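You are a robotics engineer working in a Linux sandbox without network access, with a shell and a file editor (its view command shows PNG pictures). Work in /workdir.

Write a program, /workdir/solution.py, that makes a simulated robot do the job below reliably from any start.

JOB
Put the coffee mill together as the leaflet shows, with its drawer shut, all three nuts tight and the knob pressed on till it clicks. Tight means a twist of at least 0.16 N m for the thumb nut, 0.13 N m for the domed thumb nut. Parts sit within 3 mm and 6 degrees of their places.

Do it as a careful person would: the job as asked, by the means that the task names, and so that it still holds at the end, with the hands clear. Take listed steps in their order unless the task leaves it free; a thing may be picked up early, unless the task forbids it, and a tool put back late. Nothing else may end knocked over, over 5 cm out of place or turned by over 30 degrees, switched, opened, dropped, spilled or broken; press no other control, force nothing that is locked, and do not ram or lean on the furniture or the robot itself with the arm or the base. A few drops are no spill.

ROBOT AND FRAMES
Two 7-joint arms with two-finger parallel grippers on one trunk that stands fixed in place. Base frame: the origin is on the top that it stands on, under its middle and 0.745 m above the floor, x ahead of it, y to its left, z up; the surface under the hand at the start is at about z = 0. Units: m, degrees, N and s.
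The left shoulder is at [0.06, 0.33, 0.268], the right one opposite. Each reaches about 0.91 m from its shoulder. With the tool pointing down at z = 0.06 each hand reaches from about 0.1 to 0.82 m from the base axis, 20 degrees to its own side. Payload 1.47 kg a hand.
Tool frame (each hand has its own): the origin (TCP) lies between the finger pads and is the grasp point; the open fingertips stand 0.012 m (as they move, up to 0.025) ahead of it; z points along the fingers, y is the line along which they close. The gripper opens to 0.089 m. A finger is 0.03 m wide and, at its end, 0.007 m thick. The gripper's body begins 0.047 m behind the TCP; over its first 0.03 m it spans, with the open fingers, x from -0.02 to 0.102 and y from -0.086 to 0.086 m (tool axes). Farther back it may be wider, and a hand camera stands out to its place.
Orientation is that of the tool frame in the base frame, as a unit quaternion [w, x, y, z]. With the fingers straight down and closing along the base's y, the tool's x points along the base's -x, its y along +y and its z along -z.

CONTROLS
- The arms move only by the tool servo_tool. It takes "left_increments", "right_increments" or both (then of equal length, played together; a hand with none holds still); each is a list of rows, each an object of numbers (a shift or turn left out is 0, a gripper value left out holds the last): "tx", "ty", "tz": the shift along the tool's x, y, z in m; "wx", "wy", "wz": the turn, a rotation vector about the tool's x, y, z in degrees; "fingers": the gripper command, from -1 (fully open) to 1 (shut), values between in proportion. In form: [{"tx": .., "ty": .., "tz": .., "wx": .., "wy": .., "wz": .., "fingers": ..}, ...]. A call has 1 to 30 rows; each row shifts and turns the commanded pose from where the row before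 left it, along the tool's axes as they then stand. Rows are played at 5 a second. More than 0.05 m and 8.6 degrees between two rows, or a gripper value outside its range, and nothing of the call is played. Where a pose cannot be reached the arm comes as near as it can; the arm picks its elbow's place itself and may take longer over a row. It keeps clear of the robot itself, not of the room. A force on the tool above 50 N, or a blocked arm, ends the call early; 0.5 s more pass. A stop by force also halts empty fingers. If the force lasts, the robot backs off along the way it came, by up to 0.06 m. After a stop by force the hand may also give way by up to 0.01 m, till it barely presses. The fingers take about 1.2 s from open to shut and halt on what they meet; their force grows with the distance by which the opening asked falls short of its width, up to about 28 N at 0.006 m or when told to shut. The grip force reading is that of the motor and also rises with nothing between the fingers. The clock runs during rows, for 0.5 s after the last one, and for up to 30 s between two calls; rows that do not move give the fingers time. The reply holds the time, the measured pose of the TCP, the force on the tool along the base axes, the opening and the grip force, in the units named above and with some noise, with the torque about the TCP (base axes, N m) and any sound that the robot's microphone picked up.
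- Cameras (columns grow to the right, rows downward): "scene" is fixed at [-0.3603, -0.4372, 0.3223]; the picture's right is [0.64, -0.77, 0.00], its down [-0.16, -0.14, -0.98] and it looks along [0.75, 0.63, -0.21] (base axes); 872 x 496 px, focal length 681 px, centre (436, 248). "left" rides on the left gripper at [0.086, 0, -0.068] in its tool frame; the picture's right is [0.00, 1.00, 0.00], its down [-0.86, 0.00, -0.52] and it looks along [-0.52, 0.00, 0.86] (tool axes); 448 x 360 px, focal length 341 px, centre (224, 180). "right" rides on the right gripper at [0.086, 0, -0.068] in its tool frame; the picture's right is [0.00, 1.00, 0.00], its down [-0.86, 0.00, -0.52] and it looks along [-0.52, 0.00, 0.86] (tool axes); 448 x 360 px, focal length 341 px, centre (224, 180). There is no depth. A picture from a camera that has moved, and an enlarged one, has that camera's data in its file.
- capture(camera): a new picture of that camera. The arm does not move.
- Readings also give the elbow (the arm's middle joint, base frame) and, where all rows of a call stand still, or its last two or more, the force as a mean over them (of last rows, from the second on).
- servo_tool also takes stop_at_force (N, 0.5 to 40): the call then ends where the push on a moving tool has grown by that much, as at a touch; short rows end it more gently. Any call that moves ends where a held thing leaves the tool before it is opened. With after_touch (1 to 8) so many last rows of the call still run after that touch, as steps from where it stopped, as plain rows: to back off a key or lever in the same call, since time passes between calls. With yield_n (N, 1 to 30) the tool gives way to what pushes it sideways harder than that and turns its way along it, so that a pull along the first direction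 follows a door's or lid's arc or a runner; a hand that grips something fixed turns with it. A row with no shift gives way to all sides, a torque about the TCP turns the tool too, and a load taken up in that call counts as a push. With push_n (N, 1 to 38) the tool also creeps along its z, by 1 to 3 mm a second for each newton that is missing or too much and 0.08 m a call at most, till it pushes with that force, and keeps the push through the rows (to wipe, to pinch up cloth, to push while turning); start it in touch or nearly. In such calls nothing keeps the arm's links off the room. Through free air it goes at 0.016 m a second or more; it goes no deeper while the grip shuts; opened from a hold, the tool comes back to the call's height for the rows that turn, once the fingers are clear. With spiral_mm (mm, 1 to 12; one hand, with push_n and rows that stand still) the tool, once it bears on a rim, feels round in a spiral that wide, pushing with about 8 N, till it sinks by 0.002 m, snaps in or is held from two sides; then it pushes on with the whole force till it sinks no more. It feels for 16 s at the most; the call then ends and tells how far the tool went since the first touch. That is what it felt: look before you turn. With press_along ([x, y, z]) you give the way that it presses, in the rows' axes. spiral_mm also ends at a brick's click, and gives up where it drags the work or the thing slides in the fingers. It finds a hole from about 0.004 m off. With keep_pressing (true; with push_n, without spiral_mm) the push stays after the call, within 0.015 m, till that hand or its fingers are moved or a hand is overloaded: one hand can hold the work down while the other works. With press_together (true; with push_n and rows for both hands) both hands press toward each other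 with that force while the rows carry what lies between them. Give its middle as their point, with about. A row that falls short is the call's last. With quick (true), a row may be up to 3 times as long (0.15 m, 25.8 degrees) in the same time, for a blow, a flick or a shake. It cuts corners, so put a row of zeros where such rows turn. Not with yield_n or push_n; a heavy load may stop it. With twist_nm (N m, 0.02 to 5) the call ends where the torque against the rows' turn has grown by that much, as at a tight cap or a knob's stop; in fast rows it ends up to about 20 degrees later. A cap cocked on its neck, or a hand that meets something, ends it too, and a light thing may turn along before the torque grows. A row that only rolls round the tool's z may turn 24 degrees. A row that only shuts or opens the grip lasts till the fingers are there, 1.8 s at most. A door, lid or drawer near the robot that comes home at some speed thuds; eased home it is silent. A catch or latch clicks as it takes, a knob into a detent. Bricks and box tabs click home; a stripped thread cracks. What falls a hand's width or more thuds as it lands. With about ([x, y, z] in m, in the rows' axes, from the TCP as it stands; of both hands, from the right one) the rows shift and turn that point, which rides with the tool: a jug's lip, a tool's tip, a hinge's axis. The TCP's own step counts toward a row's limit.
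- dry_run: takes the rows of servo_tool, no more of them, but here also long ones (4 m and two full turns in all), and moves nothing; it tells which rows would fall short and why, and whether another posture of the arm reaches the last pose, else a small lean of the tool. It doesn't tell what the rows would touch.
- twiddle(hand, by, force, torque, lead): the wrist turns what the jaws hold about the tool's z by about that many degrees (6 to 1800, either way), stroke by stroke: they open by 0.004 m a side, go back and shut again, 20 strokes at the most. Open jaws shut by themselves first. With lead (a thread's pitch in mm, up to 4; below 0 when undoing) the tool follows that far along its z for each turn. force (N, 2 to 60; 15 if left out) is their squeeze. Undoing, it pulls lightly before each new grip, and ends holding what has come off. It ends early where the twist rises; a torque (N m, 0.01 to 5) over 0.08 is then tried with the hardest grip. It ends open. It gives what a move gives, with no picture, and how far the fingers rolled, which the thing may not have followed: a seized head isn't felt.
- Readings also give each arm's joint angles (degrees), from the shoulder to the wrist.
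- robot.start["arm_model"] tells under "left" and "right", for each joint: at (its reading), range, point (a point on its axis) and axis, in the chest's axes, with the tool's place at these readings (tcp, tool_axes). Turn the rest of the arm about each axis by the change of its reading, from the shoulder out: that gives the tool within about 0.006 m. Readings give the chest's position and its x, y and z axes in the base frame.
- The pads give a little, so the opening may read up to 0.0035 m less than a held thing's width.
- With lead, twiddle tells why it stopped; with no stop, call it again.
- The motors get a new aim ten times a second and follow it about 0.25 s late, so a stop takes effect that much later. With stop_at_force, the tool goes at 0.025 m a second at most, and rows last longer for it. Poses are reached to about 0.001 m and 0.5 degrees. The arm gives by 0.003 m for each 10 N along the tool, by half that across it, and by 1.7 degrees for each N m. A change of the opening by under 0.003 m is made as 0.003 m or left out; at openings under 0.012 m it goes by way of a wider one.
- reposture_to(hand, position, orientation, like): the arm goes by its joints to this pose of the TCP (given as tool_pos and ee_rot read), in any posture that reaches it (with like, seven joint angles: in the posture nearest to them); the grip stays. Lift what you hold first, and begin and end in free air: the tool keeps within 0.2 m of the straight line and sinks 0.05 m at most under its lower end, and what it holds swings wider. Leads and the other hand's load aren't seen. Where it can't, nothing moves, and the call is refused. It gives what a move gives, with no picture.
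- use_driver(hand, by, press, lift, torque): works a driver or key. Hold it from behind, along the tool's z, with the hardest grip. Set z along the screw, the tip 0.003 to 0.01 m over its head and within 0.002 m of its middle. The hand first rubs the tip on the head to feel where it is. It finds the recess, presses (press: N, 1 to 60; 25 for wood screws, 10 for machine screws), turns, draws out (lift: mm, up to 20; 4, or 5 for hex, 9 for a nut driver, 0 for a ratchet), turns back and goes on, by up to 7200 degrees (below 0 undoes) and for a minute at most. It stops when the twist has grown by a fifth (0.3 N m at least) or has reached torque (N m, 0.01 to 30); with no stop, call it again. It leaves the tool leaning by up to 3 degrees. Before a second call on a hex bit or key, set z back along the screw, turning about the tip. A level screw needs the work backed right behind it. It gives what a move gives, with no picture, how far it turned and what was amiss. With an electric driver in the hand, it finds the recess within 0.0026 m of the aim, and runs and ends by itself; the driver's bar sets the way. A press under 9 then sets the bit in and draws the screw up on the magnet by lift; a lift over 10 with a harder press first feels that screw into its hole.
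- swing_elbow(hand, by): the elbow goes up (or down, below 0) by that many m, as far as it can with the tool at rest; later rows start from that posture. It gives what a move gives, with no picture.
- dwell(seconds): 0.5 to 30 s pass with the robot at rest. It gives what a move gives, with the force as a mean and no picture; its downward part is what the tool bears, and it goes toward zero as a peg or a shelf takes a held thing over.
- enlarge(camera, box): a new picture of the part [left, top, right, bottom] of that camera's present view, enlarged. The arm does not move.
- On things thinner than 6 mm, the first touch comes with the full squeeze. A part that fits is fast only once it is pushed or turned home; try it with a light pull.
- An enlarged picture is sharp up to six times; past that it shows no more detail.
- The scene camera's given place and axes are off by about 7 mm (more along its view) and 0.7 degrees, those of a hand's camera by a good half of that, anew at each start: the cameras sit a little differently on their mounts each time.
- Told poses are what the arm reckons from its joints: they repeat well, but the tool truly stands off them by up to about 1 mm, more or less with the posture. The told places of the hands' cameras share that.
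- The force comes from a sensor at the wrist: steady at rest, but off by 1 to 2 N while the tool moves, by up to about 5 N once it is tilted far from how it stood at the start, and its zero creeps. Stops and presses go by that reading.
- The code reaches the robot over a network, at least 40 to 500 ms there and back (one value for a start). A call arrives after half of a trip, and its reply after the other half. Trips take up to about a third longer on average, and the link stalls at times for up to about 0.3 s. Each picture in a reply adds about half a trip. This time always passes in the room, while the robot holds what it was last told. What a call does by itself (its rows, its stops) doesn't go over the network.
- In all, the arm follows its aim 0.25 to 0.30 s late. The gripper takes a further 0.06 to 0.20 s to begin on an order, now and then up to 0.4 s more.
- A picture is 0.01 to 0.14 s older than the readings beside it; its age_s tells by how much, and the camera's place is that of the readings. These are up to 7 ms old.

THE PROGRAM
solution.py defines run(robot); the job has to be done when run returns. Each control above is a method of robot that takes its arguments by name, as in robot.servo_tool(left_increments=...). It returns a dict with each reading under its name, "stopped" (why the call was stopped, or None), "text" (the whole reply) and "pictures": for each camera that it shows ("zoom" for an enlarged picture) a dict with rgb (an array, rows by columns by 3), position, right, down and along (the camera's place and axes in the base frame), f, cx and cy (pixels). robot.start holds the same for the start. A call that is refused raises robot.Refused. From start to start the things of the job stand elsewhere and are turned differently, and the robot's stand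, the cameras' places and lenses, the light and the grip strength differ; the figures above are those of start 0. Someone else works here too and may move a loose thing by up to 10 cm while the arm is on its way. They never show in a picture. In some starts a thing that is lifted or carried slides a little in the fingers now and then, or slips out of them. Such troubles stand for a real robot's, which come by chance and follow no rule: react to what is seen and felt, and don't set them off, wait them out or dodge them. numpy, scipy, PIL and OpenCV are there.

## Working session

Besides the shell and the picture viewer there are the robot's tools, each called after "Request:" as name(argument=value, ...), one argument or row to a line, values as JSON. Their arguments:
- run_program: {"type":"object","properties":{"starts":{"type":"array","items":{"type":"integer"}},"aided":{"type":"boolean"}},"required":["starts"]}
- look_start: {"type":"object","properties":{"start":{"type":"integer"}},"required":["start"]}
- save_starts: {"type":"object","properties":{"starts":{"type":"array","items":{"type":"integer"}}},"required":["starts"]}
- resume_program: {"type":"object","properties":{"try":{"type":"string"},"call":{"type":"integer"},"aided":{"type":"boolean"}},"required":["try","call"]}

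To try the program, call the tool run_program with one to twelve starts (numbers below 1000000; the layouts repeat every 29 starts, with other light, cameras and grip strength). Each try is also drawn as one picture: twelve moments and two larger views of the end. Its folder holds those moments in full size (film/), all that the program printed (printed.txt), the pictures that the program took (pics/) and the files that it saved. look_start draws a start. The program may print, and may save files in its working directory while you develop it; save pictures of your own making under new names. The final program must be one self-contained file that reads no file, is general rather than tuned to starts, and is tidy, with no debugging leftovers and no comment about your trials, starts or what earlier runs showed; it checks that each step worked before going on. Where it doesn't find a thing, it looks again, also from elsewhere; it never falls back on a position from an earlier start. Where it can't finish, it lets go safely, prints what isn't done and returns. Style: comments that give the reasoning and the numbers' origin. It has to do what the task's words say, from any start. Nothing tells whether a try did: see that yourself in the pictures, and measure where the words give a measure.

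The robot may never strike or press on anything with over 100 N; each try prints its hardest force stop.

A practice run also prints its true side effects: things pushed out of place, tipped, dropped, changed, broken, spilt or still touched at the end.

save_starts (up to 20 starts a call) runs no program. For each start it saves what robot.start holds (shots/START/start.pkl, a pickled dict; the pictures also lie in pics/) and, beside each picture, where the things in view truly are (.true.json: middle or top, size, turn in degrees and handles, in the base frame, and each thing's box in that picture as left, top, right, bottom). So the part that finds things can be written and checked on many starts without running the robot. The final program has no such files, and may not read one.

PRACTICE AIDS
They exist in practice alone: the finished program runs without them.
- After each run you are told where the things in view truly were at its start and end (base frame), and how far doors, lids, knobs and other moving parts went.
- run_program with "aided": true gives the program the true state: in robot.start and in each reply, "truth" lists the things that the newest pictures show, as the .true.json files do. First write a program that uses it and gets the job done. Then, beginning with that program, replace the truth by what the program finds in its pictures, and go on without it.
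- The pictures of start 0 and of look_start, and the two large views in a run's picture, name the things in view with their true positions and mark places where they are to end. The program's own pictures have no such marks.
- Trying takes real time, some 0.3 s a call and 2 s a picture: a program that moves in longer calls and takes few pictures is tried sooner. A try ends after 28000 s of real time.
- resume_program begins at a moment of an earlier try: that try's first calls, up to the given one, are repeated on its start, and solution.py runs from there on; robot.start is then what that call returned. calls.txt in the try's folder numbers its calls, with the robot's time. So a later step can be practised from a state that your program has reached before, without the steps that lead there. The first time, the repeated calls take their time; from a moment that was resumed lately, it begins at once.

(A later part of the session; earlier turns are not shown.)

Request:
run_program(
  starts=[99,66,64,44],
  aided=true,
)

```text
start 99: the program ran to its end; ended at 2336 s after 1551 calls; force stops 0; side effects: none; picture: runs/035_start99/film.png
truly, at the start (base frame, m): mill case middle [0.285, 0.193, 0.071], turned -87.0 degrees; burr spindle middle [0.43, 0.339, 0.066], turned 33.0 degrees; copper hopper middle [0.372, 0.443, 0.031], turned -94.0 degrees; bridge bar middle [0.33, -0.03, 0.022], turned -90.0 degrees; half lid middle [0.4, 0.032, 0.024], turned -90.0 degrees; half lid middle [0.476, -0.013, 0.014], turned 100.0 degrees; notched wheel middle [0.27, 0.074, 0.016], turned 168.0 degrees; mill crank middle [0.211, -0.053, 0.022], turned -59.0 degrees; thumb nut middle [0.29, 0.014, 0.017], turned 8.0 degrees; thumb nut middle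 [0.371, -0.047, 0.017], turned -80.0 degrees; crank knob middle [0.12, -0.099, 0.014], turned -74.0 degrees; domed thumb nut middle [0.149, -0.056, 0.01], turned 110.0 degrees; mill leaflet middle [0.579, 0.306, 0.133], turned -91.0 degrees; hopper board middle [0.3, 0.41, 0.013], turned -90.0 degrees; crank board middle [0.3, -0.03, 0.009], turned -90.0 degrees; yellow t-shirt middle [0.393, -0.279, 0.032], its own corners (two of the hem, then the upper outer ends) [[0.314, -0.283, 0.001], [0.386, -0.275, 0.001], [0.442, -0.377, 0.001], [0.338, -0.202, 0.001]], the middle of its top edge [0.477, -0.301, 0.005], 20% lying open
truly, at the end (base frame, m): mill case middle [0.285, 0.193, 0.071], turned -87.0 degrees; grounds drawer middle [0.264, 0.191, 0.032], turned -87.0 degrees; burr spindle middle [0.293, 0.193, 0.109], turned 172.0 degrees; burr ring middle [0.292, 0.193, 0.08], turned -132.0 degrees; copper hopper middle [0.293, 0.194, 0.101], turned 85.0 degrees; bridge bar middle [0.293, 0.194, 0.126], turned -88.0 degrees; half lid middle [0.322, 0.195, 0.129], turned -88.0 degrees; half lid middle [0.264, 0.193, 0.129], turned 92.0 degrees; notched wheel middle [0.293, 0.193, 0.136], turned 37.0 degrees; mill crank middle [0.295, 0.154, 0.154], turned -88.0 degrees; thumb nut middle [0.296, 0.138, 0.137], turned -155.0 degrees; thumb nut middle [0.291, 0.248, 0.137], turned -139.0 degrees; crank knob middle [0.296, 0.113, 0.172], turned 66.0 degrees; domed thumb nut middle [0.293, 0.193, 0.165], turned 5.0 degrees; hopper board middle [0.3, 0.41, 0.013], turned -90.0 degrees; yellow t-shirt middle [0.393, -0.279, 0.032], its own corners (two of the hem, then the upper outer ends) [[0.314, -0.283, 0.001], [0.386, -0.275, 0.001], [0.442, -0.377, 0.001], [0.338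, -0.202, 0.001]], the middle of its top edge [0.477, -0.301, 0.005], 20% lying open
-87.0), ('crank', [294, 155, 154], -88.0), ('knob', [120, -99, 14], -74.0), ('board', [300, -30, 9], -90.0)] [v142]
=== saved s11 at call 1397  t=2126.4 cpu=178
real 3492 MB 432
#1397 setting down [218.8   3.4  23.6] 90.0 7.75 
#1397 plan knob left 0.9 tilt 15 grip [-21.3   0.   21.5] 14 
#1409 before pick 0.86 [-1.4 -0.  -0.4] 90.0 [v143]
#1417 gripped False 26.8 26.8 [-0.4  0.6  0.5] 
#1418 in hand 0.89 [ 0.5  0.1 -0.3] [-0.1 -0.1 -0.2] [v144]
#1434 fed True [ 0.  -0.1 -0.4] 
#1445 set down knob 0.73 [ 1.  -2.2  0.9] 90 [v145]
#1445 to seat knob 3.2 tilt 59 
#1445 plan knob left 3.2 tilt 30 grip [18.8  0.  25.4] 14 
#1458 before pick 0.72 [-0.5 -0.2  0.5] 90.0 [v146]
#1466 gripped False 26.8 26.8 [-0.4  0.6  0.5] 
#1467 in hand 0.76 [-0.2  0.1  0.4] [ 0.5 -1.4  0.9] [v147]
#1474 in hand 0.79 [-0.2 -0.   0.2] [-0.  -3.2 -0.2] [v148]
#1486 case 0.84 [ 1.9 -0.6  0.3] 0.1 [v149]
#1486 base crank 0.78 [-0.4 -0.1 -0. ] -0.23 [ -0.3   0.5 144.2] [v150]
#1494 in hand 0.79 [-0.3 -0.   0.2] [-0.  -3.5 -0.2] [v151]
Trying again, as the knob has slid in the fingers.
#1495 to seat knob 2.2 tilt 59 
#1506 watched 0.74 [-0.8  0.6 -0. ] [0.4 0.5 0.6] [v152]
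#1507 in hand 0.75 [ 0.5 -0.6  0.5] [-0.1 -3.3 -0.2] [v153]
#1507 case 0.71 [-1.2  1.  -0.6] 0.06 [v154]
#1507 base crank 0.78 [ 0.6  0.1 -0.4] 0.06 [  0.2   0.5 143.7] [v155]
#1519 in hand 0.78 [-0.4 -0.   0.2] [-0. -2. -0.] [v156]
#1520 fed True [ 0.3 -0.6  1.2] 
#1528 on knob [0.2 0.1 1.4] [('case', [285, 193, 71], -87.0), ('knob', [296, 113, 173], 67.0)] 
#1529 pressed 14.0 [1.7 0.1 0.9] [-1.1 -4.6 13.8] ['', ''] [('case', [285, 193, 71], -87.0), ('knob', [297, 113, 173], 67.0)] 
#1530 pressed 26.0 [ 3.4  0.6 -0.3] [ -2.2 -11.2  27.1] [' snap', ''] [('case', [285, 193, 71], -87.0), ('knob', [299, 113, 172], 67.0)] 
#1537 case 0.7 [-0.3  0.   0.2] -0.21 [v157]
#1537 crank 0.55 -91.02 0.07 [('case', [285, 193, 71], -87.0), ('crank', [295, 154, 154], -88.0), ('knob', [296, 113, 172], 66.0), ('board', [300, -30, 9], -90.0)] [v158]
#1544 case 0.84 [ 0.8  0.1 -0.3] 0.33 [v159]
#1544 inspect knob [0.68, 0.68] [-0.  -0.7  1.3] 0.1 [('case', [285, 193, 71], -87.0), ('knob', [296, 113, 172], 66.0)] [v160]
#1549 case 0.74 [-0.9  0.   0.1] -0.38 [v161]
#1549 crank 0.54 -90.12 1.21 [('case', [285, 193, 71], -87.0), ('crank', [295, 154, 154], -88.0), ('knob', [296, 113, 172], 66.0), ('board', [300, -30, 9], -90.0)] [v162]
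=== saved s12 at call 1550  t=2333.3 cpu=195
real 3768 MB 432
The mill is put together.
real 3770 cpu 195

start 66: the program ran to its end; ended at 2219 s after 1357 calls; force stops 0; side effects: none; picture: runs/035_start66/film.png
truly, at the start (base frame, m): mill case middle [0.271, 0.133, 0.071], turned -92.0 degrees; grounds drawer middle [0.247, 0.381, 0.03], turned -104.0 degrees; burr spindle middle [0.415, 0.233, 0.056], turned 2.0 degrees; burr ring middle [0.329, 0.284, 0.024], turned -102.0 degrees; copper hopper middle [0.407, 0.451, 0.031], turned 180.0 degrees; bridge bar middle [0.33, -0.08, 0.022], turned -90.0 degrees; half lid middle [0.401, -0.018, 0.024], turned -90.0 degrees; half lid middle [0.488, -0.169, 0.014], turned -136.0 degrees; notched wheel middle [0.278, -0.024, 0.016], turned -72.0 degrees; mill crank middle [0.258, -0.113, 0.022], turned -90.0 degrees; thumb nut middle [0.195, 0.01, 0.017], turned -90.0 degrees; thumb nut middle [0.211, -0.062, 0.017], turned 42.0 degrees; crank knob middle [0.133, -0.211, 0.014], turned 14.0 degrees; domed thumb nut middle [0.195, -0.11, 0.02], turned -90.0 degrees; mill leaflet middle [0.584, 0.276, 0.133], turned -90.0 degrees; hopper board middle [0.3, 0.36, 0.013], turned -90.0 degrees
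truly, at the end (base frame, m): mill case middle [0.271, 0.133, 0.071], turned -92.0 degrees; grounds drawer middle [0.25, 0.135, 0.032], turned -92.0 degrees; burr spindle middle [0.279, 0.133, 0.109], turned 168.0 degrees; burr ring middle [0.279, 0.133, 0.08], turned -170.0 degrees; copper hopper middle [0.279, 0.134, 0.101], turned -112.0 degrees; bridge bar middle [0.279, 0.134, 0.126], turned -92.0 degrees; half lid middle [0.249, 0.136, 0.129], turned 88.0 degrees; half lid middle [0.308, 0.133, 0.129], turned -93.0 degrees; notched wheel middle [0.279, 0.133, 0.136], turned -119.0 degrees; mill crank middle [0.278, 0.094, 0.154], turned -92.0 degrees; thumb nut middle [0.281, 0.188, 0.137], turned 152.0 degrees; thumb nut middle [0.278, 0.078, 0.137], turned -124.0 degrees; crank knob middle [0.277, 0.053, 0.172], turned 64.0 degrees; domed thumb nut middle [0.279, 0.133, 0.165], turned 67.0 degrees; yellow t-shirt middle [0.393, -0.328, 0.032], its own corners (two of the hem, then the upper outer ends) [[0.314, -0.333, 0.001], [0.386, -0.325, 0.001], [0.442, -0.427, 0.001], [0.338, -0.252, 0.001]], the middle of its top edge [0.477, -0.351, 0.005], 20% lying open; hopper board middle [0.3, 0.36, 0.013], turned -90.0 degrees
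1], -92.0), ('nut', [281, 188, 137], 152.0), ('nut', [278, 78, 137], -124.0), ('nut', [279, 133, 165], 66.0)] 
#1222 case 0.85 [ 0.  -0.2 -0.4] -0.03 [v132]
#1222 inspect domed nut [0.85, 0.85] [ 0.1 -0.1  0.3] 0.1 [('case', [271, 133, 71], -92.0), ('nut', [281, 188, 137], 152.0), ('nut', [278, 78, 137], -124.0), ('nut', [279, 133, 165], 66.0)] [v133]
#1227 case 0.79 [-0.1  0.3  0.3] -0.03 [v134]
#1227 crank 0.73 -91.07 1.4 [('case', [271, 133, 71], -92.0), ('crank', [278, 95, 154], -93.0), ('knob', [133, -211, 14], 14.0), ('board', [300, -80, 9], -90.0)] [v135]
=== saved s11 at call 1228  t=2024.2 cpu=116
real 3408 MB 434
#1228 setting down [227.1 -56.5  23.6] 90.0 None 
#1228 plan knob right 1.9 tilt 30 grip [-18.8   0.   17.6] 14 
#1241 before pick 0.87 [ 0.3 -0.3  0.1] 90.0 [v136]
#1249 gripped False 26.9 26.8 [ 1.9  0.6 -0.2] 
#1250 in hand 0.89 [ 0.3  0.  -0.3] [ 0.  -0.7 -0.2] [v137]
#1266 fed True [ 0.1 -0.6  0.4] 
#1272 set down knob 0.85 [-0.  -0.1 -0.7] 90 [v138]
#1272 to seat knob 3.3 tilt 60 
#1272 plan knob left 3.3 tilt 30 grip [18.8  0.  25.4] 14 
#1287 before pick 0.71 [-0.   0.2  0.5] 90.0 [v139]
#1295 gripped False 26.9 26.8 [-0.8 -0.7  0.7] 
#1296 in hand 0.85 [0.3 0.2 0.2] [ 0.  -3.3  0. ] [v140]
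#1301 in hand 0.8 [-0.9  0.   0.7] [ 0.  -1.5  0. ] [v141]
#1313 case 0.78 [ 0.4 -1.1  0.1] 0.16 [v142]
#1313 base crank 0.72 [-0.1  0.3 -0.4] -0.26 [  0.2   0.3 142.8] [v143]
#1321 in hand 0.81 [-0.8  0.   0.7] [-0.  -1.3  0. ] [v144]
#1326 in hand 0.81 [-0.9  0.   0.7] [-0.  -1.7  0. ] [v145]
#1327 fed True [0.2 0.1 1.6] 
#1335 on knob [ 0.2 -0.1  1.5] [('case', [271, 133, 71], -92.0), ('knob', [276, 53, 173], 64.0)] 
#1336 pressed 14.0 [ 1.5  0.1 -0.2] [ 0.9 -3.8 13. ] [' snap', ''] [('case', [271, 133, 71], -92.0), ('knob', [277, 53, 172], 64.0)] 
#1343 case 0.76 [-0.7  1.  -0.1] -0.06 [v146]
#1343 crank 0.59 -90.21 0.41 [('case', [271, 133, 71], -92.0), ('crank', [278, 94, 154], -92.0), ('knob', [277, 53, 172], 64.0), ('board', [300, -80, 9], -90.0)] [v147]
#1350 case 0.9 [ 0.7 -0.   0.4] -0.03 [v148]
#1350 inspect knob [0.75, 0.75] [-0.  -0.5  0.7] 0.1 [('case', [271, 133, 71], -92.0), ('knob', [277, 53, 172], 64.0)] [v149]
#1355 case 0.76 [-0.8  0.1 -0.5] 0.1 [v150]
#1355 crank 0.56 -90.25 0.98 [('case', [271, 133, 71], -92.0), ('crank', [278, 94, 154], -92.0), ('knob', [277, 53, 172], 64.0), ('board', [300, -80, 9], -90.0)] [v151]
=== saved s12 at call 1356  t=2215.9 cpu=130
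real 3658 MB 434
The mill is put together.
real 3661 cpu 130

start 64: the program ran to its end; ended at 2644 s after 1798 calls; force stops 0; side effects: none; picture: runs/035_start64/film.png
truly, at the start (base frame, m): mill case middle [0.284, 0.09, 0.071], turned 180.0 degrees; grounds drawer middle [0.225, 0.37, 0.03], turned 88.0 degrees; burr spindle middle [0.465, 0.224, 0.066], turned 179.0 degrees; burr ring middle [0.316, 0.278, 0.024], turned -22.0 degrees; copper hopper middle [0.448, 0.385, 0.031], turned -73.0 degrees; bridge bar middle [0.38, -0.13, 0.022], turned -90.0 degrees; half lid middle [0.478, 0.006, 0.02], turned -51.0 degrees; half lid middle [0.507, -0.144, 0.017], turned -109.0 degrees; notched wheel middle [0.308, -0.045, 0.016], turned -90.0 degrees; mill crank middle [0.303, -0.133, 0.022], turned 64.0 degrees; thumb nut middle [0.245, -0.04, 0.017], turned -90.0 degrees; thumb nut middle [0.307, -0.219, 0.017], turned -52.0 degrees; crank knob middle [0.194, -0.22, 0.014], turned 135.0 degrees; domed thumb nut middle [0.229, -0.156, 0.02], turned -11.0 degrees; crank board middle [0.35, -0.13, 0.009], turned -90.0 degrees; hopper board middle [0.35, 0.31, 0.013], turned -90.0 degrees
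truly, at the end (base frame, m): mill case middle [0.284, 0.089, 0.071], turned -180.0 degrees; grounds drawer middle [0.283, 0.11, 0.032], turned -180.0 degrees; burr spindle middle [0.283, 0.081, 0.109], turned 79.0 degrees; burr ring middle [0.284, 0.081, 0.08], turned -147.0 degrees; copper hopper middle [0.284, 0.081, 0.101], turned -55.0 degrees; bridge bar middle [0.283, 0.081, 0.126], turned 180.0 degrees; half lid middle [0.284, 0.11, 0.129], turned 0.0 degrees; half lid middle [0.285, 0.051, 0.129], turned 179.0 degrees; notched wheel middle [0.283, 0.081, 0.136], turned -94.0 degrees; mill crank middle [0.244, 0.082, 0.154], turned 179.0 degrees; thumb nut middle [0.229, 0.081, 0.137], turned -122.0 degrees; thumb nut middle [0.339, 0.081, 0.137], turned 48.0 degrees; crank knob middle [0.202, 0.083, 0.171], turned -47.0 degrees; domed thumb nut middle [0.282, 0.081, 0.165], turned -93.0 degrees; yellow t-shirt middle [0.443, -0.378, 0.032], its own corners (two of the hem, then the upper outer ends) [[0.364, -0.383, 0.001], [0.436, -0.375, 0.001], [0.492, -0.477, 0.001], [0.388, -0.302, 0.001]], the middle of its top edge [0.527, -0.401, 0.005], 20% lying open; red-checked towel middle [0.47, 0.536, 0.026], its own corners [[0.455, 0.516, 0.001], [0.572, 0.499, 0.007], [0.446, 0.493, 0.049], [0.338, 0.504, 0.009]], 16% lying open
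, 89, 71], -180.0), ('nut', [229, 81, 137], -122.0), ('nut', [339, 81, 137], 48.0), ('nut', [283, 81, 165], -92.0)] 
#1668 case 0.87 [0.9 0.6 0.7] -0.03 [v167]
#1668 inspect domed nut [0.83, 0.84] [-0.3 -0.7  0.4] 0.0 [('case', [284, 89, 71], -180.0), ('nut', [229, 81, 137], -122.0), ('nut', [339, 81, 137], 48.0), ('nut', [283, 81, 165], -92.0)] [v168]
#1673 case 0.81 [-0.7  0.1  0.2] -0.07 [v169]
#1673 crank 0.74 -89.75 0.99 [('case', [284, 89, 71], -180.0), ('crank', [245, 81, 154], -180.0), ('knob', [194, -220, 14], 135.0), ('board', [350, -130, 9], -90.0)] [v170]
=== saved s11 at call 1674  t=2488.8 cpu=218
real 4215 MB 435
#1674 setting down [ 270.1 -124.    23.6] 90.0 None 
#1674 plan knob right 4.2 tilt 15 grip [-20.7 -13.   18. ] 14 
#1687 before pick 0.82 [0.2 0.4 0.2] 90.0 [v171]
#1695 gripped False 36.0 36 [ 1.  -2.4 -0.3] 
#1696 in hand 0.81 [-0.2  0.3  0.3] [ 0.2  0.4 -0. ] [v172]
#1712 fed True [0.  0.3 0.5] 
#1719 set down knob 0.73 [ 0.1  7.  -1.1] 90 [v173]
#1719 to seat knob 3.5 tilt 60 
#1719 plan knob right 3.5 tilt 30 grip [18.8  0.  25.4] 14 
#1728 before pick 0.72 [1.  0.2 0.1] 90.0 [v174]
#1736 gripped False 26.7 26.8 [ 1.  -2.6 -0.5] 
#1737 in hand 0.78 [-0.7 -0.1  0.4] [-0.4 -2.3 -0.7] [v175]
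#1742 in hand 0.8 [-0.2  0.   0.1] [ 0.  -2.   0.1] [v176]
#1754 case 0.75 [ 0.5 -0.2 -0.1] 0.21 [v177]
#1754 base crank 0.78 [-0.4 -0.1  0.1] -0.12 [ -0.2  -0.3 142.1] [v178]
#1760 in hand 0.78 [-0.  0. -0.] [ 0.  -1.6  0.1] [v179]
#1765 in hand 0.79 [-0.1  0.  -0. ] [ 0.  -1.7  0.1] [v180]
#1766 fed True [-0.5  0.7  0.3] 
#1776 on knob [0.8 0.1 1.5] [('case', [284, 89, 71], -180.0), ('knob', [202, 81, 173], -48.0)] 
#1777 pressed 14.0 [0.1 3.  0.1] [-1.7 -2.7 14.7] [' snap', ''] [('case', [284, 89, 71], -180.0), ('knob', [202, 84, 171], -48.0)] 
#1784 case 0.78 [-1.  -0.4  0.3] -0.17 [v181]
#1784 crank 0.57 -90.94 0.49 [('case', [284, 89, 71], -180.0), ('crank', [244, 82, 154], 179.0), ('knob', [202, 83, 171], -47.0), ('board', [350, -130, 9], -90.0)] [v182]
#1791 case 0.84 [0.7 0.1 0.1] -0.06 [v183]
#1791 inspect knob [0.79, 0.78] [-0.  -1.3 -0.3] 0.0 [('case', [284, 89, 71], -180.0), ('knob', [202, 83, 171], -47.0)] [v184]
#1796 case 0.77 [-0.3  0.2 -0.6] 0.1 [v185]
#1796 crank 0.68 -91.63 1.88 [('case', [284, 89, 71], -180.0), ('crank', [244, 82, 154], 179.0), ('knob', [202, 83, 171], -47.0), ('board', [350, -130, 9], -90.0)] [v186]
=== saved s12 at call 1797  t=2640.5 cpu=232
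real 4435 MB 435
The mill is put together.
real 4438 cpu 232

start 44: the program ran to its end; ended at 2195 s after 1383 calls; force stops 0; side effects: none; picture: runs/035_start44/film.png
truly, at the start (base frame, m): mill case middle [0.34, 0.09, 0.071], turned -90.0 degrees; grounds drawer middle [0.232, 0.373, 0.03], turned -150.0 degrees; burr spindle middle [0.476, 0.185, 0.056], turned 126.0 degrees; burr ring middle [0.262, 0.2, 0.024], turned 178.0 degrees; copper hopper middle [0.429, 0.336, 0.031], turned 71.0 degrees; bridge bar middle [0.38, -0.13, 0.022], turned -90.0 degrees; half lid middle [0.481, -0.087, 0.024], turned -172.0 degrees; half lid middle [0.44, -0.205, 0.024], turned -64.0 degrees; notched wheel middle [0.399, -0.017, 0.016], turned -173.0 degrees; mill crank middle [0.291, -0.125, 0.022], turned 87.0 degrees; thumb nut middle [0.453, -0.035, 0.017], turned 25.0 degrees; thumb nut middle [0.343, -0.098, 0.017], turned 81.0 degrees; crank knob middle [0.153, -0.198, 0.014], turned -164.0 degrees; domed thumb nut middle [0.192, -0.134, 0.011], turned 143.0 degrees; crank board middle [0.35, -0.13, 0.009], turned -90.0 degrees; hopper board middle [0.35, 0.31, 0.013], turned -90.0 degrees
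truly, at the end (base frame, m): mill case middle [0.34, 0.09, 0.071], turned -90.0 degrees; grounds drawer middle [0.318, 0.089, 0.032], turned -90.0 degrees; copper hopper middle [0.348, 0.089, 0.101], turned -47.0 degrees; bridge bar middle [0.348, 0.091, 0.126], turned -90.0 degrees; half lid middle [0.376, 0.088, 0.129], turned -91.0 degrees; half lid middle [0.319, 0.09, 0.129], turned 90.0 degrees; notched wheel middle [0.348, 0.09, 0.136], turned -65.0 degrees; mill crank middle [0.348, 0.051, 0.154], turned -90.0 degrees; thumb nut middle [0.348, 0.035, 0.138], turned -10.0 degrees; thumb nut middle [0.348, 0.145, 0.137], turned -14.0 degrees; crank knob middle [0.347, 0.01, 0.172], turned -46.0 degrees; domed thumb nut middle [0.348, 0.09, 0.165], turned 69.0 degrees; yellow t-shirt middle [0.443, -0.378, 0.032], its own corners (two of the hem, then the upper outer ends) [[0.364, -0.383, 0.001], [0.436, -0.375, 0.001], [0.492, -0.477, 0.001], [0.388, -0.302, 0.001]], the middle of its top edge [0.527, -0.401, 0.005], 20% lying open; red-checked towel middle [0.47, 0.536, 0.026], its own corners [[0.455, 0.516, 0.001], [0.572, 0.499, 0.007], [0.446, 0.493, 0.049], [0.338, 0.504, 0.009]], 16% lying open; hopper board middle [0.35, 0.31, 0.013], turned -90.0 degrees; mill leaflet middle [0.617, 0.219, 0.133], turned -90.0 degrees
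ist rose to the torque asked for [ 0.1 -0.1 -4.7] -2 32.9 [ 1.1 -0.7  0. ] ['fingers rolled: 152.0', 'strokes: 4'] [('case', [340, 90, 71], -90.0), ('nut', [348, 35, 138], -10.0), ('nut', [348, 145, 137], -14.0), ('nut', [348, 90, 165], 69.0)] 
#1292 case 0.87 [ 0.1 -0.  -0.4] 0.0 [v132]
#1292 inspect domed nut [0.9, 0.9] [-0.3 -0.2 -0.3] 0.0 [('case', [340, 90, 71], -90.0), ('nut', [348, 35, 138], -10.0), ('nut', [348, 145, 137], -14.0), ('nut', [348, 90, 165], 69.0)] [v133]
#1297 case 0.74 [ 0.2 -0.1  0.3] -0.08 [v134]
#1297 crank 0.74 -90.35 1.05 [('case', [340, 90, 71], -90.0), ('crank', [348, 52, 154], -90.0), ('knob', [153, -198, 14], -164.0), ('board', [350, -130, 9], -90.0)] [v135]
=== saved s11 at call 1298  t=2074.5 cpu=190
real 3534 MB 429
#1298 to seat knob 3.3 tilt 60 
#1298 plan knob right 3.3 tilt 30 grip [18.8  0.  25.4] 14 
#1311 before pick 0.73 [ 0.6 -0.  -0.1] 90.0 [v136]
#1319 gripped False 26.8 26.8 [ 0.2  0.5 -0.5] 
#1320 in hand 0.87 [0.  0.1 0.1] [ 0.  -4.1 -0. ] [v137]
#1325 in hand 0.74 [-0.8 -0.   0.5] [-0.  -0.9 -0.1] [v138]
#1337 case 0.83 [-0.1  0.4  0.6] -0.05 [v139]
#1337 base crank 0.8 [ 0.2 -0.1  0.4] -0.1 [  0.2   0.4 143.6] [v140]
#1345 in hand 0.77 [-1.1  0.   0.6] [-0.  -1.  -0.1] [v141]
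#1347 in hand 0.77 [-1.1 -0.   0.7] [-0.  -1.2 -0.1] [v142]
#1348 fed True [-0.3 -0.1  7.4] 
#1349 twisted [ 0.  -0.7  4.1] [ 0.   0.6 -0.1] 
#1350 home [0.2 0.2 0.3] 0.31 [ 0.4 -1.5  2.2] 
#1360 on knob [-0.1 -0.3  1.3] [('case', [340, 90, 71], -90.0), ('knob', [347, 10, 173], -45.0)] 
#1361 pressed 14.0 [1.4 1.2 1. ] [ 0.1 -2.5 13.9] ['', ''] [('case', [340, 90, 71], -90.0), ('knob', [349, 10, 173], -45.0)] 
#1362 pressed 26.0 [ 3.6  1.5 -0.2] [-0.9 -6.4 25.3] [' snap', ''] [('case', [340, 90, 71], -90.0), ('knob', [351, 10, 172], -44.0)] 
#1369 case 0.77 [ 0.2 -0.4 -0.5] 0.03 [v143]
#1369 crank 0.61 -90.3 1.69 [('case', [340, 90, 71], -90.0), ('crank', [348, 51, 154], -90.0), ('knob', [347, 10, 172], -46.0), ('board', [350, -130, 9], -90.0)] [v144]
#1376 case 0.9 [-0.3  0.6 -0. ] -0.03 [v145]
#1376 inspect knob [0.74, 0.74] [-0.  -0.8 -0.1] 0.0 [('case', [340, 90, 71], -90.0), ('knob', [347, 10, 172], -46.0)] [v146]
#1381 case 0.73 [-0.1 -0.9  0.1] 0.01 [v147]
#1381 crank 0.59 -90.43 1.99 [('case', [340, 90, 71], -90.0), ('crank', [348, 51, 154], -90.0), ('knob', [347, 10, 172], -46.0), ('board', [350, -130, 9], -90.0)] [v148]
=== saved s12 at call 1382  t=2192.4 cpu=198
real 3709 MB 429
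The mill is put together.
real 3711 cpu 198
```

```bash
cd /workdir; for s in 99 66 64 44; do echo "== $s"; grep -E 'Trying|Looking|twisted|felt round|setting down|making room|nudge|watched|on mill|refused|home' runs/035_start$s/printed.txt | cut -c1-130 ; done
```

```text
== 99
#167 setting down [157.6 583.    0. ] 0.0 None 
#270 watched 0.56 [-2.1 -1.1  0.6] [-0.8  4.8  0.3] [v7]
Trying again, as the burr ring slipped out of the fingers.
#457 twisted [-0.6  0.3  7.2] [ 0.1 -0.2 -2.2] 
#458 home [-0.4  0.2 -0.6] 0.18 [ 0.  -0.1 -1.1] 
Trying again, as the half lid isn't where it was.
#988 home [0.1 0.4 0. ] 0.49 [-0.6  0.8  2.3] 
Trying again, as the half lid has slid in the fingers.
Trying again, as the left hand has no free way.
#1102 watched 0.58 [-0.1  0.1  2.5] [0.2 1.5 2.6] [v101]
#1116 home [ 0.2  0.4 -0.3] 0.42 [ 0.5 -0.7  2.7] 
#1397 setting down [218.8   3.4  23.6] 90.0 7.75 
Trying again, as the knob has slid in the fingers.
#1506 watched 0.74 [-0.8  0.6 -0. ] [0.4 0.5 0.6] [v152]
== 66
#229 watched 0.68 [ 1. -0. -1.] [ 0.1 -0.1  0.3] [v5]
Trying again, as the thumb nut doesn't sit right.
#867 home [0.4 0.6 0.1] 0.53 [2.  0.7 2.4] 
#938 home [-0.7  0.6 -0.5] 0.33 [ 1.  -0.2  2.8] 
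#1228 setting down [227.1 -56.5  23.6] 90.0 None 
== 64
#169 making room burr ring [364. 328.  10.] 
Trying again, as the burr ring isn't where it was.
Trying again, as the drawer slipped out of the fingers.
#228 making room burr ring [388. 308.  10.] 
Trying again, as the burr ring slipped out of the fingers.
Trying again, as the drawer doesn't go in.
#313 watched 0.64 [ 1.2  0.5 -1. ] [-0.2  1.6  0.1] [v11]
Trying again, as the drawer doesn't go in.
#324 setting down [202.8 536.    0. ] 0.0 4.65 
#372 making room burr ring [332. 364.  10.] 
#544 home [ 0.5 -0.2  2.5] 0.33 [ 0.6 -1.4  0.8] 
Trying again, as the burr ring has slid in the fingers.
#624 watched 0.75 [ 1.8 -0.3  1.8] [ 0.1 -0.1 -0.1] [v41]
Trying again, as the hopper slipped out of the fingers.
#695 on mill hopper [376.2 169.7 170.4] 0.17 [v51]
#700 on mill hopper [334.2 139.4  93.7] 0.0 [v52]
#705 on mill hopper [331.5 109.6 108.4] 0.0 [v53]
#710 on mill hopper [314.6  85.7 116.1] 0.0 [v54]
#897 felt round [1.2 0.  0. ] 0.0 [ 0.   0.7 20.5] [-0.4 -0.9  0. ] 
#904 felt round [-1.2  0.   0. ] 0.0 [-0.2  0.2  0.5] [ 0.6 -0.7 -1.7] 
Trying again, as the thumb nut has slid in the fingers.
#990 watched 0.91 [-1.1 -0.9  0.8] [-0.1  0.2 -0. ] [v89]
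#1005 twisted [ 0.5  0.4 -0.2] [ 0.  -0.1  0.5] 
#1074 watched 0.86 [-0.9 -0.5  3.2] [-0.   0.2  0. ] [v100]
Trying again, as the half lid slipped out of the fingers.
#1283 home [-0.8 -0.2 -0.7] 0.23 [0.2 0.1 0.5] 
#1352 home [ 0.7 -0.8 -0.2] 0.36 [ 1.6 -2.2  0.3] 
Trying again, as the crank slipped out of the fingers.
#1550 home [ 0.2 -0.2  2.1] 0.15 [-0.1  0.7  1.7] 
#1674 setting down [ 270.1 -124.    23.6] 90.0 None 
== 44
#171 setting down [153.2 544.    0. ] 0.0 6.28 
#893 home [-0.1  0.  -0.2] 0.36 [ 2.8 -1.3  1.8] 
#962 home [ 0.7 -0.   0.2] 0.23 [-0.7  0.5  2.8] 
#1132 setting down [284.9 -92.5  20.4] 90.0 None 
#1349 twisted [ 0.  -0.7  4.1] [ 0.   0.6 -0.1] 
#1350 home [0.2 0.2 0.3] 0.31 [ 0.4 -1.5  2.2] 
```

View /workdir/runs/035_start44/film.png

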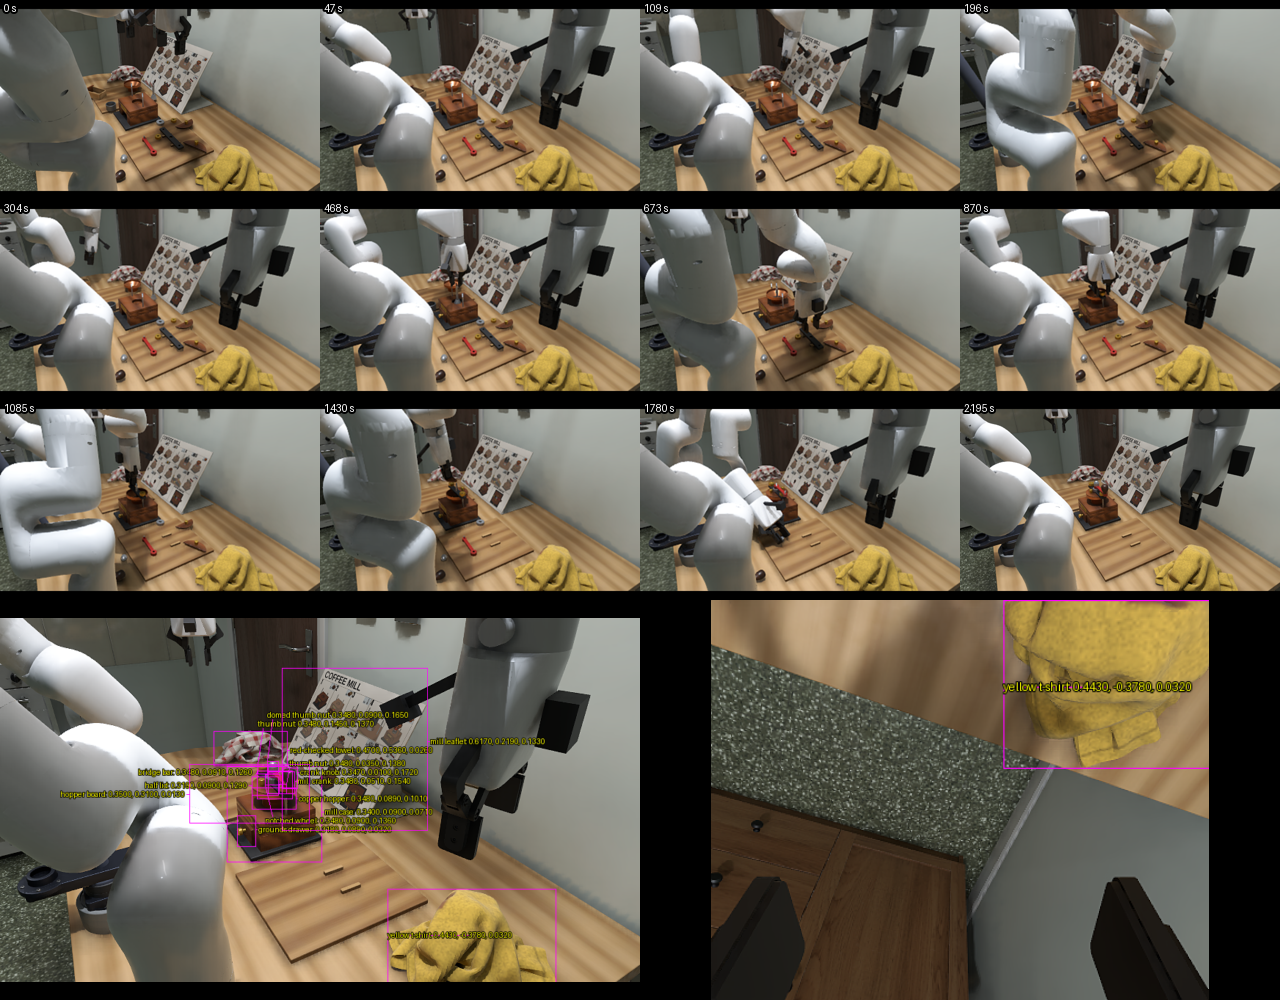

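```bash
cd /workdir; sed -n '/=== saved found/,/=== saved s0/p' runs/035_start64/printed.txt | cut -c1-150; echo; grep -B12 -A12 "thumb nut doesn't sit" runs/035_start66/printed.txt | cut -c1-260
```

```text
=== saved found at call 169  t=217.3 cpu=44
real 232 MB 408
#169 making room burr ring [364. 328.  10.] 
#169 plan burr ring left 0.0 tilt 0 grip [-0.   0.  30.1] 14 
#184 before pick 0.14 [-17.2 -11.9  -1. ] 2.4 [v1]
Trying again, as the burr ring isn't where it was.
#184 to seat drawer 1.3 tilt 15 
#184 plan drawer left 1.3 tilt 14 grip [24.1  0.  31.9] 14 
#197 before pick 0.63 [-1.4  0.1 -0.4] 0.0 [v2]
#205 gripped False 56.1 56 [ 0.3 -0.3  0.6] 
#206 in hand 0.77 [-0.3  0.1 -0. ] [-0.3  0.3 -0.2] [v3]
Trying again, as the drawer slipped out of the fingers.
#220 candidate drawer [272. 360.] (0, 0) 0.6 
#228 candidate burr ring [288. 224.] (0, 0) 0.85 
#228 making room burr ring [388. 308.  10.] 
#228 plan burr ring left 0.2 tilt 0 grip [-0.   0.  30.1] 14 
#237 before pick 0.84 [-0.1 -0.2  0.1] 0.0 [v4]
#245 gripped False 45.3 46 [ 0.  -0.8  0.4] 
#246 in hand 0.9 [0.1 0.1 0.2] [-0.   0.  -0.2] [v5]
Trying again, as the burr ring slipped out of the fingers.
#248 to seat drawer 3.2 tilt 15 
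#248 plan drawer left 3.2 tilt 14 grip [28.3  0.  30.3] 14 
#262 before pick 0.67 [-1.1  0.4 -0.6] 0.0 [v6]
#269 gripped False 56.1 56 [ 0.9 -0.2  0.3] 
#270 in hand 0.78 [-0.4  0.   0.1] [0.1 0.  0.2] [v7]
#277 in hand 0.84 [ 0.1 -0.  -0.1] [0. 0. 0.] [v8]
#290 case 0.63 [-1.1 -0.1  0.1] -0.17 [v9]
#290 base case 0.61 [-0.1  0.1 -0.1] -0.0 [-0.1 -0.1 -0.1] [v10]
#294 plinth [ 0.7 -0.5 22.2] [-0.2  0.2  1. ] 
#299 slid [-0.  32.  -0.5] [ 0.1 -0.5 -0.2] 
Trying again, as the drawer doesn't go in.
#300 to seat drawer 2.6 tilt 15 
#313 watched 0.64 [ 1.2  0.5 -1. ] [-0.2  1.6  0.1] [v11]
#314 in hand 0.8 [-1.7 -0.5 -0.4] [0.1 0.1 0.1] [v12]
#314 case 0.84 [ 1.6 -0.9 -0. ] 0.36 [v13]
#314 base case 0.87 [-0.1  0.1  0. ] 0.0 [-0.1 -0.1  0. ] [v14]
#318 plinth [ 0.3  0.  20.8] [ 0.4 -0.3  0.7] 
#323 slid [-0.3 34.1  0.2] [ 0.2 -0.2  0. ] 
Trying again, as the drawer doesn't go in.
#324 setting down [202.8 536.    0. ] 0.0 4.65 
#339 fed True [ 0.4  0.6 -0.3] 
#346 set down drawer 0.22 [-19.6   0.5   0.6] 0 [v15]
#356 candidate drawer [208. 536.] (0, 0) 0.69 
#364 candidate burr ring [516. 304.] (0, 0) 0.08 
#372 candidate burr ring [324. 236.] (0, 0) 0.87 
#372 making room burr ring [332. 364.  10.] 
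#372 plan burr ring left 0.0 tilt 0 grip [-0.   0.  30.1] 14 
#381 before pick 0.85 [ 0.4  0.3 -0. ] 0.0 [v16]
#389 gripped False 45.6 46 [ 0.2 -0.9  0.4] 
#390 in hand 0.89 [0.1 0.1 0.2] [-0.1 -0.2 -0.1] [v17]
#402 fed True [0.8 0.3 0.4] 
#409 set down burr ring 0.84 [-0.4 -0.4 -0.1] 0 [v18]
#409 to seat drawer 0.7 tilt 0 
#409 plan drawer left 0.7 tilt 0 grip [20.  -0.  25.6] 14 
#423 before pick 0.66 [-0.1  0.4 -0.1] 0.0 [v19]
#431 gripped False 56.1 56 [-0.1 -0.5 -0.2] 
#432 in hand 0.7 [-0.5  0.2  0.5] [-0.4  0.6 -0. ] [v20]
#439 in hand 0.7 [-0.1  0.  -0.1] [ 0.1 -0.3 -0. ] [v21]
#455 case 0.93 [-1.6 -0.5 -0.4] 0.05 [v22]
#455 base case 0.93 [-0.   0.  -0.1] -0.0 [-0.  -0.  -0.1] [v23]
#460 plinth [-0.   0.2 -0.9] [ 0.3 -0.9  0. ] 
#465 slid [-0.1 -0.2  0.2] [ 0.  -0.6 -0.3] 
#477 pushed right [ 0.   1.5 -0.1] [0.1 0.  0.4] 
#491 case 0.83 [0.3 0.1 0.5] 0.02 [v24]
#491 inspect drawer [0.7, 0.7] [-0.7 -0.7 -0. ] 0.1 [('case', [284, 89, 71], -180.0), ('drawer', [283, 110, 32], -180.0)] [v25]
=== saved s0 at call 492  t=604.9 cpu=65

#595 in hand 0.93 [-0.3 -0.   0.3] [ 0.  -0.1 -0. ] [v55]
#607 case 0.81 [ 0.4 -0.3  0.3] 0.08 [v56]
#607 base case 0.92 [-0.1 -0.  -0. ] -0.0 [-0.1 -0.  -0. ] [v57]
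#615 in hand 0.94 [-0.2 -0.   0.2] [-0. -0. -0.] [v58]
#620 in hand 0.94 [-0.2 -0.   0.2] [ 0.  -0.1  0. ] [v59]
#621 fed True [ 0.1 -0.2 -0.3] 
#633 before turning 0.87 [ 0.3 -0.   5.6] 0.0 [v60]
#636 twiddle the twist at the wrist rose to the torque asked for [ 0.2 -0.5 -0.4] 5 35.7 [ 1.3  0.6 -0.1] ['fingers rolled: 174.0', 'strokes: 4'] [('case', [271, 133, 71], -92.0), ('nut', [195, 10, 17], -90.0), ('nut', [278, 78, 142], -101.0), ('nut', [195, -1
#647 case 0.87 [ 0.  -0.1 -0. ] -0.05 [v61]
#647 inspect thumb nut [0.85, 0.85] [-0.1 -0.1  5.2] 0.1 [('case', [271, 133, 71], -92.0), ('nut', [195, 10, 17], -90.0), ('nut', [278, 78, 142], -101.0), ('nut', [195, -110, 20], -90.0)] [v62]
#654 case 0.83 [-0.2 -0.2  0.5] -0.26 [v63]
#654 inspect thumb nut [0.87, 0.87] [0.2 0.3 5.3] 0.1 [('case', [271, 133, 71], -92.0), ('nut', [195, 10, 17], -90.0), ('nut', [278, 78, 142], -101.0), ('nut', [195, -110, 20], -90.0)] [v64]
Trying again, as the thumb nut doesn't sit right.
#663 before turning 0.85 [-0.1  0.3  4.7] 0.0 [v65]
#670 twiddle None [-0.1 -0.2 -1.8] -3 35.7 [ 0.9  0.  -0.2] ['fingers rolled: 720.0', 'strokes: 6'] [('case', [271, 133, 71], -92.0), ('nut', [195, 10, 17], -90.0), ('nut', [278, 78, 140], -105.0), ('nut', [195, -110, 20], -90.0)] 
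#671 twiddle None [-0.5 -0.2 -4.1] -4 35.7 [ 1.4  0.3 -0.2] ['fingers rolled: 720.0', 'strokes: 6'] [('case', [271, 133, 71], -92.0), ('nut', [195, 10, 17], -90.0), ('nut', [278, 78, 138], -106.0), ('nut', [195, -110, 20], -90.0)] 
#682 case 0.89 [ 0.2  0.1 -0.7] 0.23 [v66]
#682 inspect thumb nut [0.86, 0.86] [-0.1 -0.1  1.2] 0.1 [('case', [271, 133, 71], -92.0), ('nut', [195, 10, 17], -90.0), ('nut', [278, 78, 138], -106.0), ('nut', [195, -110, 20], -90.0)] [v67]
=== saved s5 at call 683  t=968.4 cpu=76
real 1161 MB 407
#683 to seat thumb nut 0.9 tilt 0 
#683 plan thumb nut left 0.9 tilt 0 grip [-0.   0.  28.9] 14 
#696 before pick 0.83 [-0.5  0.1  0.1] 0.0 [v68]
#700 gripped False 23.7 23.2 [-0.1 -0.2  0.5] 
#701 in hand 0.94 [-0.2  0.   0.4] [ 0.1  0.6 -0.1] [v69]
```

```bash
cd /workdir; sed -n '/=== saved s6/,/=== saved s8/p' runs/035_start99/printed.txt | cut -c1-150; sed -n '/=== saved s2/,/=== saved s3/p' runs/035_start64/printed.txt | cut -c1-150
```

```text
=== saved s6 at call 908  t=1411.2 cpu=129
real 1872 MB 404
#908 to seat half lid 0.7 tilt 0 
#908 plan half lid left 0.7 tilt 0 grip [32.7  0.  38.9] 14 
#920 before pick 0.14 [  9.5 -16.3   0.3] 6.7 [v83]
Trying again, as the half lid isn't where it was.
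#933 candidate half lid [500. -96.] (0, 0) 0.78 
#933 to seat half lid 0.7 tilt 0 
#933 plan half lid left 0.7 tilt 2 grip [32.7  0.  38.9] 14 
#948 before pick 0.75 [-0.5 -0.3 -0.1] 0.0 [v84]
#952 gripped False 14.1 13.8 [-0.1  0.3  0.8] 
#953 in hand 0.72 [0.5 0.1 0.1] [ 0.  -0.2 -0.3] [v85]
#958 in hand 0.79 [-0.7  0.   0.3] [-0.1 -1.8  0.2] [v86]
#973 case 0.87 [-0.3  0.1  0.3] -0.09 [v87]
#973 base hopper 0.85 [-0.1  0.2 -0.4] -0.0 [ 0.   0.5 79.8] [v88]
#973 base bridge bar 0.86 [-0.2  0.2 -0.4] -0.19 [  0.    0.5 121.3] [v89]
#981 in hand 0.8 [-0.6 -0.  -0.1] [-0.1 -3.3  0.3] [v90]
#986 in hand 0.81 [-0.6 -0.  -0.1] [-0.1 -3.3  0.2] [v91]
#987 fed False [-0.3  0.1  0.3] 
#988 home [0.1 0.4 0. ] 0.49 [-0.6  0.8  2.3] 
#1000 case 0.85 [ 0.1 -0.  -0.1] 0.09 [v92]
#1000 inspect half lid [0.78, 0.78] [ 0.6  0.2 -0.1] 0.2 [('case', [285, 193, 71], -87.0), ('lid', [400, 32, 24], -90.0), ('lid', [264, 193, 129], 92.
=== saved s7 at call 1001  t=1529.9 cpu=144
real 2031 MB 432
#1001 to seat half lid 0.7 tilt 0 
#1001 plan half lid right 0.7 tilt 0 grip [32.7 -0.  38.9] 14 
#1015 before pick 0.75 [0.  0.1 1.1] 0.0 [v94]
#1023 gripped False 14.1 13.8 [ 0.  -0.7  0.3] 
#1024 in hand 0.73 [ 0.  -0.   0.3] [ 0.2  0.5 -0. ] [v95]
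#1029 in hand 0.68 [ 0.9 -0.1  0.4] [-0.2  1.3  0.9] [v96]
#1040 case 0.65 [0.8 0.2 0.2] 0.19 [v97]
#1040 base hopper 0.81 [-0.2 -0.   0.4] 0.0 [-0.2  0.5 80.3] [v98]
#1040 base bridge bar 0.79 [-0.6 -0.1  0.4] 0.13 [ -0.6   0.5 121.8] [v99]
#1045 in hand 0.55 [ 1.  -0.   0.6] [-0.   2.4  0.4] [v100]
Trying again, as the half lid has slid in the fingers.
#1046 to seat half lid 0.0 tilt 0 
Trying again, as the left hand has no free way.
#1082 to seat half lid 2.0 tilt 0 
#1102 watched 0.58 [-0.1  0.1  2.5] [0.2 1.5 2.6] [v101]
#1103 in hand 0.84 [-0.8  0.1  0.7] [-0.6  1.  -0.1] [v102]
#1103 case 0.67 [0.4 0.5 0.3] -0.17 [v103]
#1103 base hopper 0.55 [-0.1 -0.2 -0. ] -0.0 [-0.2  0.3 80.2] [v104]
#1103 base bridge bar 0.54 [-0.8 -0.4 -0. ] -0.19 [ -1.4   0.  121.7] [v105]
#1114 in hand 0.69 [ 1.  -0.  -0.5] [ 0.  -0.8 -0. ] [v106]
#1115 fed False [-0.7 -0.2  0.4] 
#1116 home [ 0.2  0.4 -0.3] 0.42 [ 0.5 -0.7  2.7] 
#1128 case 0.67 [-0.1 -0.4 -0.1] -0.04 [v107]
#1128 inspect half lid [0.72, 0.72] [-0.1  0.6 -0.9] 0.2 [('case', [285, 193, 71], -87.0), ('lid', [322, 195, 129], -88.0), ('lid', [264, 193, 129], 9
=== saved s8 at call 1129  t=1653.5 cpu=158
=== saved s2 at call 652  t=778.0 cpu=82
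real 878 MB 408
#652 to seat hopper 1.3 tilt 0 
#652 plan hopper left 1.3 tilt 0 grip [ 0.  43.  57.6] 14 
#667 before pick 0.83 [-0.1  0.1  0.2] 0.0 [v48]
#675 gripped False 5.6 5.6 [ 0.3 -0.4  0.2] 
#676 in hand 0.8 [-0.8 -0.   0. ] [-0.   0.   0.1] [v49]
Trying again, as the hopper slipped out of the fingers.
#691 case 0.82 [-0.1 -0.5  0.3] 0.06 [v50]
#695 on mill hopper [376.2 169.7 170.4] 0.17 [v51]
#700 on mill hopper [334.2 139.4  93.7] 0.0 [v52]
#705 on mill hopper [331.5 109.6 108.4] 0.0 [v53]
#710 on mill hopper [314.6  85.7 116.1] 0.0 [v54]
#716 candidate hopper [388. 176.] (0, 0) 0.37 
#721 candidate hopper [388. 176.] (0, 180) 0.84 
#721 to seat hopper 1.4 tilt 0 
#721 plan hopper right 1.4 tilt 16 grip [ 0.  43.  57.6] 14 
#736 before pick 0.83 [0.7 0.6 0.3] 16.3 [v55]
#744 gripped False 5.6 5.6 [ 0.1 -0.4  0. ] 
#745 in hand 0.8 [ 0.3 -0.4 -0.3] [-0.  -0.2  0. ] [v56]
#752 in hand 0.72 [0.  0.  0.5] [ 0.2  0.1 -0. ] [v57]
#764 case 0.82 [1.  0.1 0. ] 0.12 [v58]
#764 base case 0.76 [0.3 0.  0.2] 0.0 [-0.   0.3  0.2] [v59]
#768 in hand 0.79 [ 0.1 -0.   0.7] [ 0.2  0.3 -0. ] [v60]
#773 in hand 0.77 [ 0.  -0.   0.8] [ 0.2  0.3 -0. ] [v61]
#774 fed True [-0.1  0.9 -0.4] 
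#786 case 0.87 [ 0.1 -0.  -0.2] 0.09 [v62]
#786 centring hopper 0.9 -1.13 [-1.1  0.5 79.9] [-1.1  0.5 79.9] [v63]
#805 case 0.85 [-0.1  0.1  0.1] -0.05 [v64]
#805 centring hopper 0.91 0.82 [ 0.8 -0.7 79.9] [ 0.8 -0.7 79.9] [v65]
#824 case 0.86 [-0.2 -0.1 -0.1] 0.03 [v66]
#824 centring hopper 0.92 -0.17 [-0.2  0.5 79.9] [-0.2  0.5 79.9] [v67]
#834 case 0.84 [ 0.  -0.1 -0.1] -0.01 [v68]
#834 inspect hopper [0.93, 0.93] [-0.3  0.4  0.1] 0.0 [('case', [284, 89, 71], -180.0), ('hopper', [284, 81, 101], -55.0), ('board', [350, 311, 13], -
=== saved s3 at call 835  t=998.3 cpu=133
```

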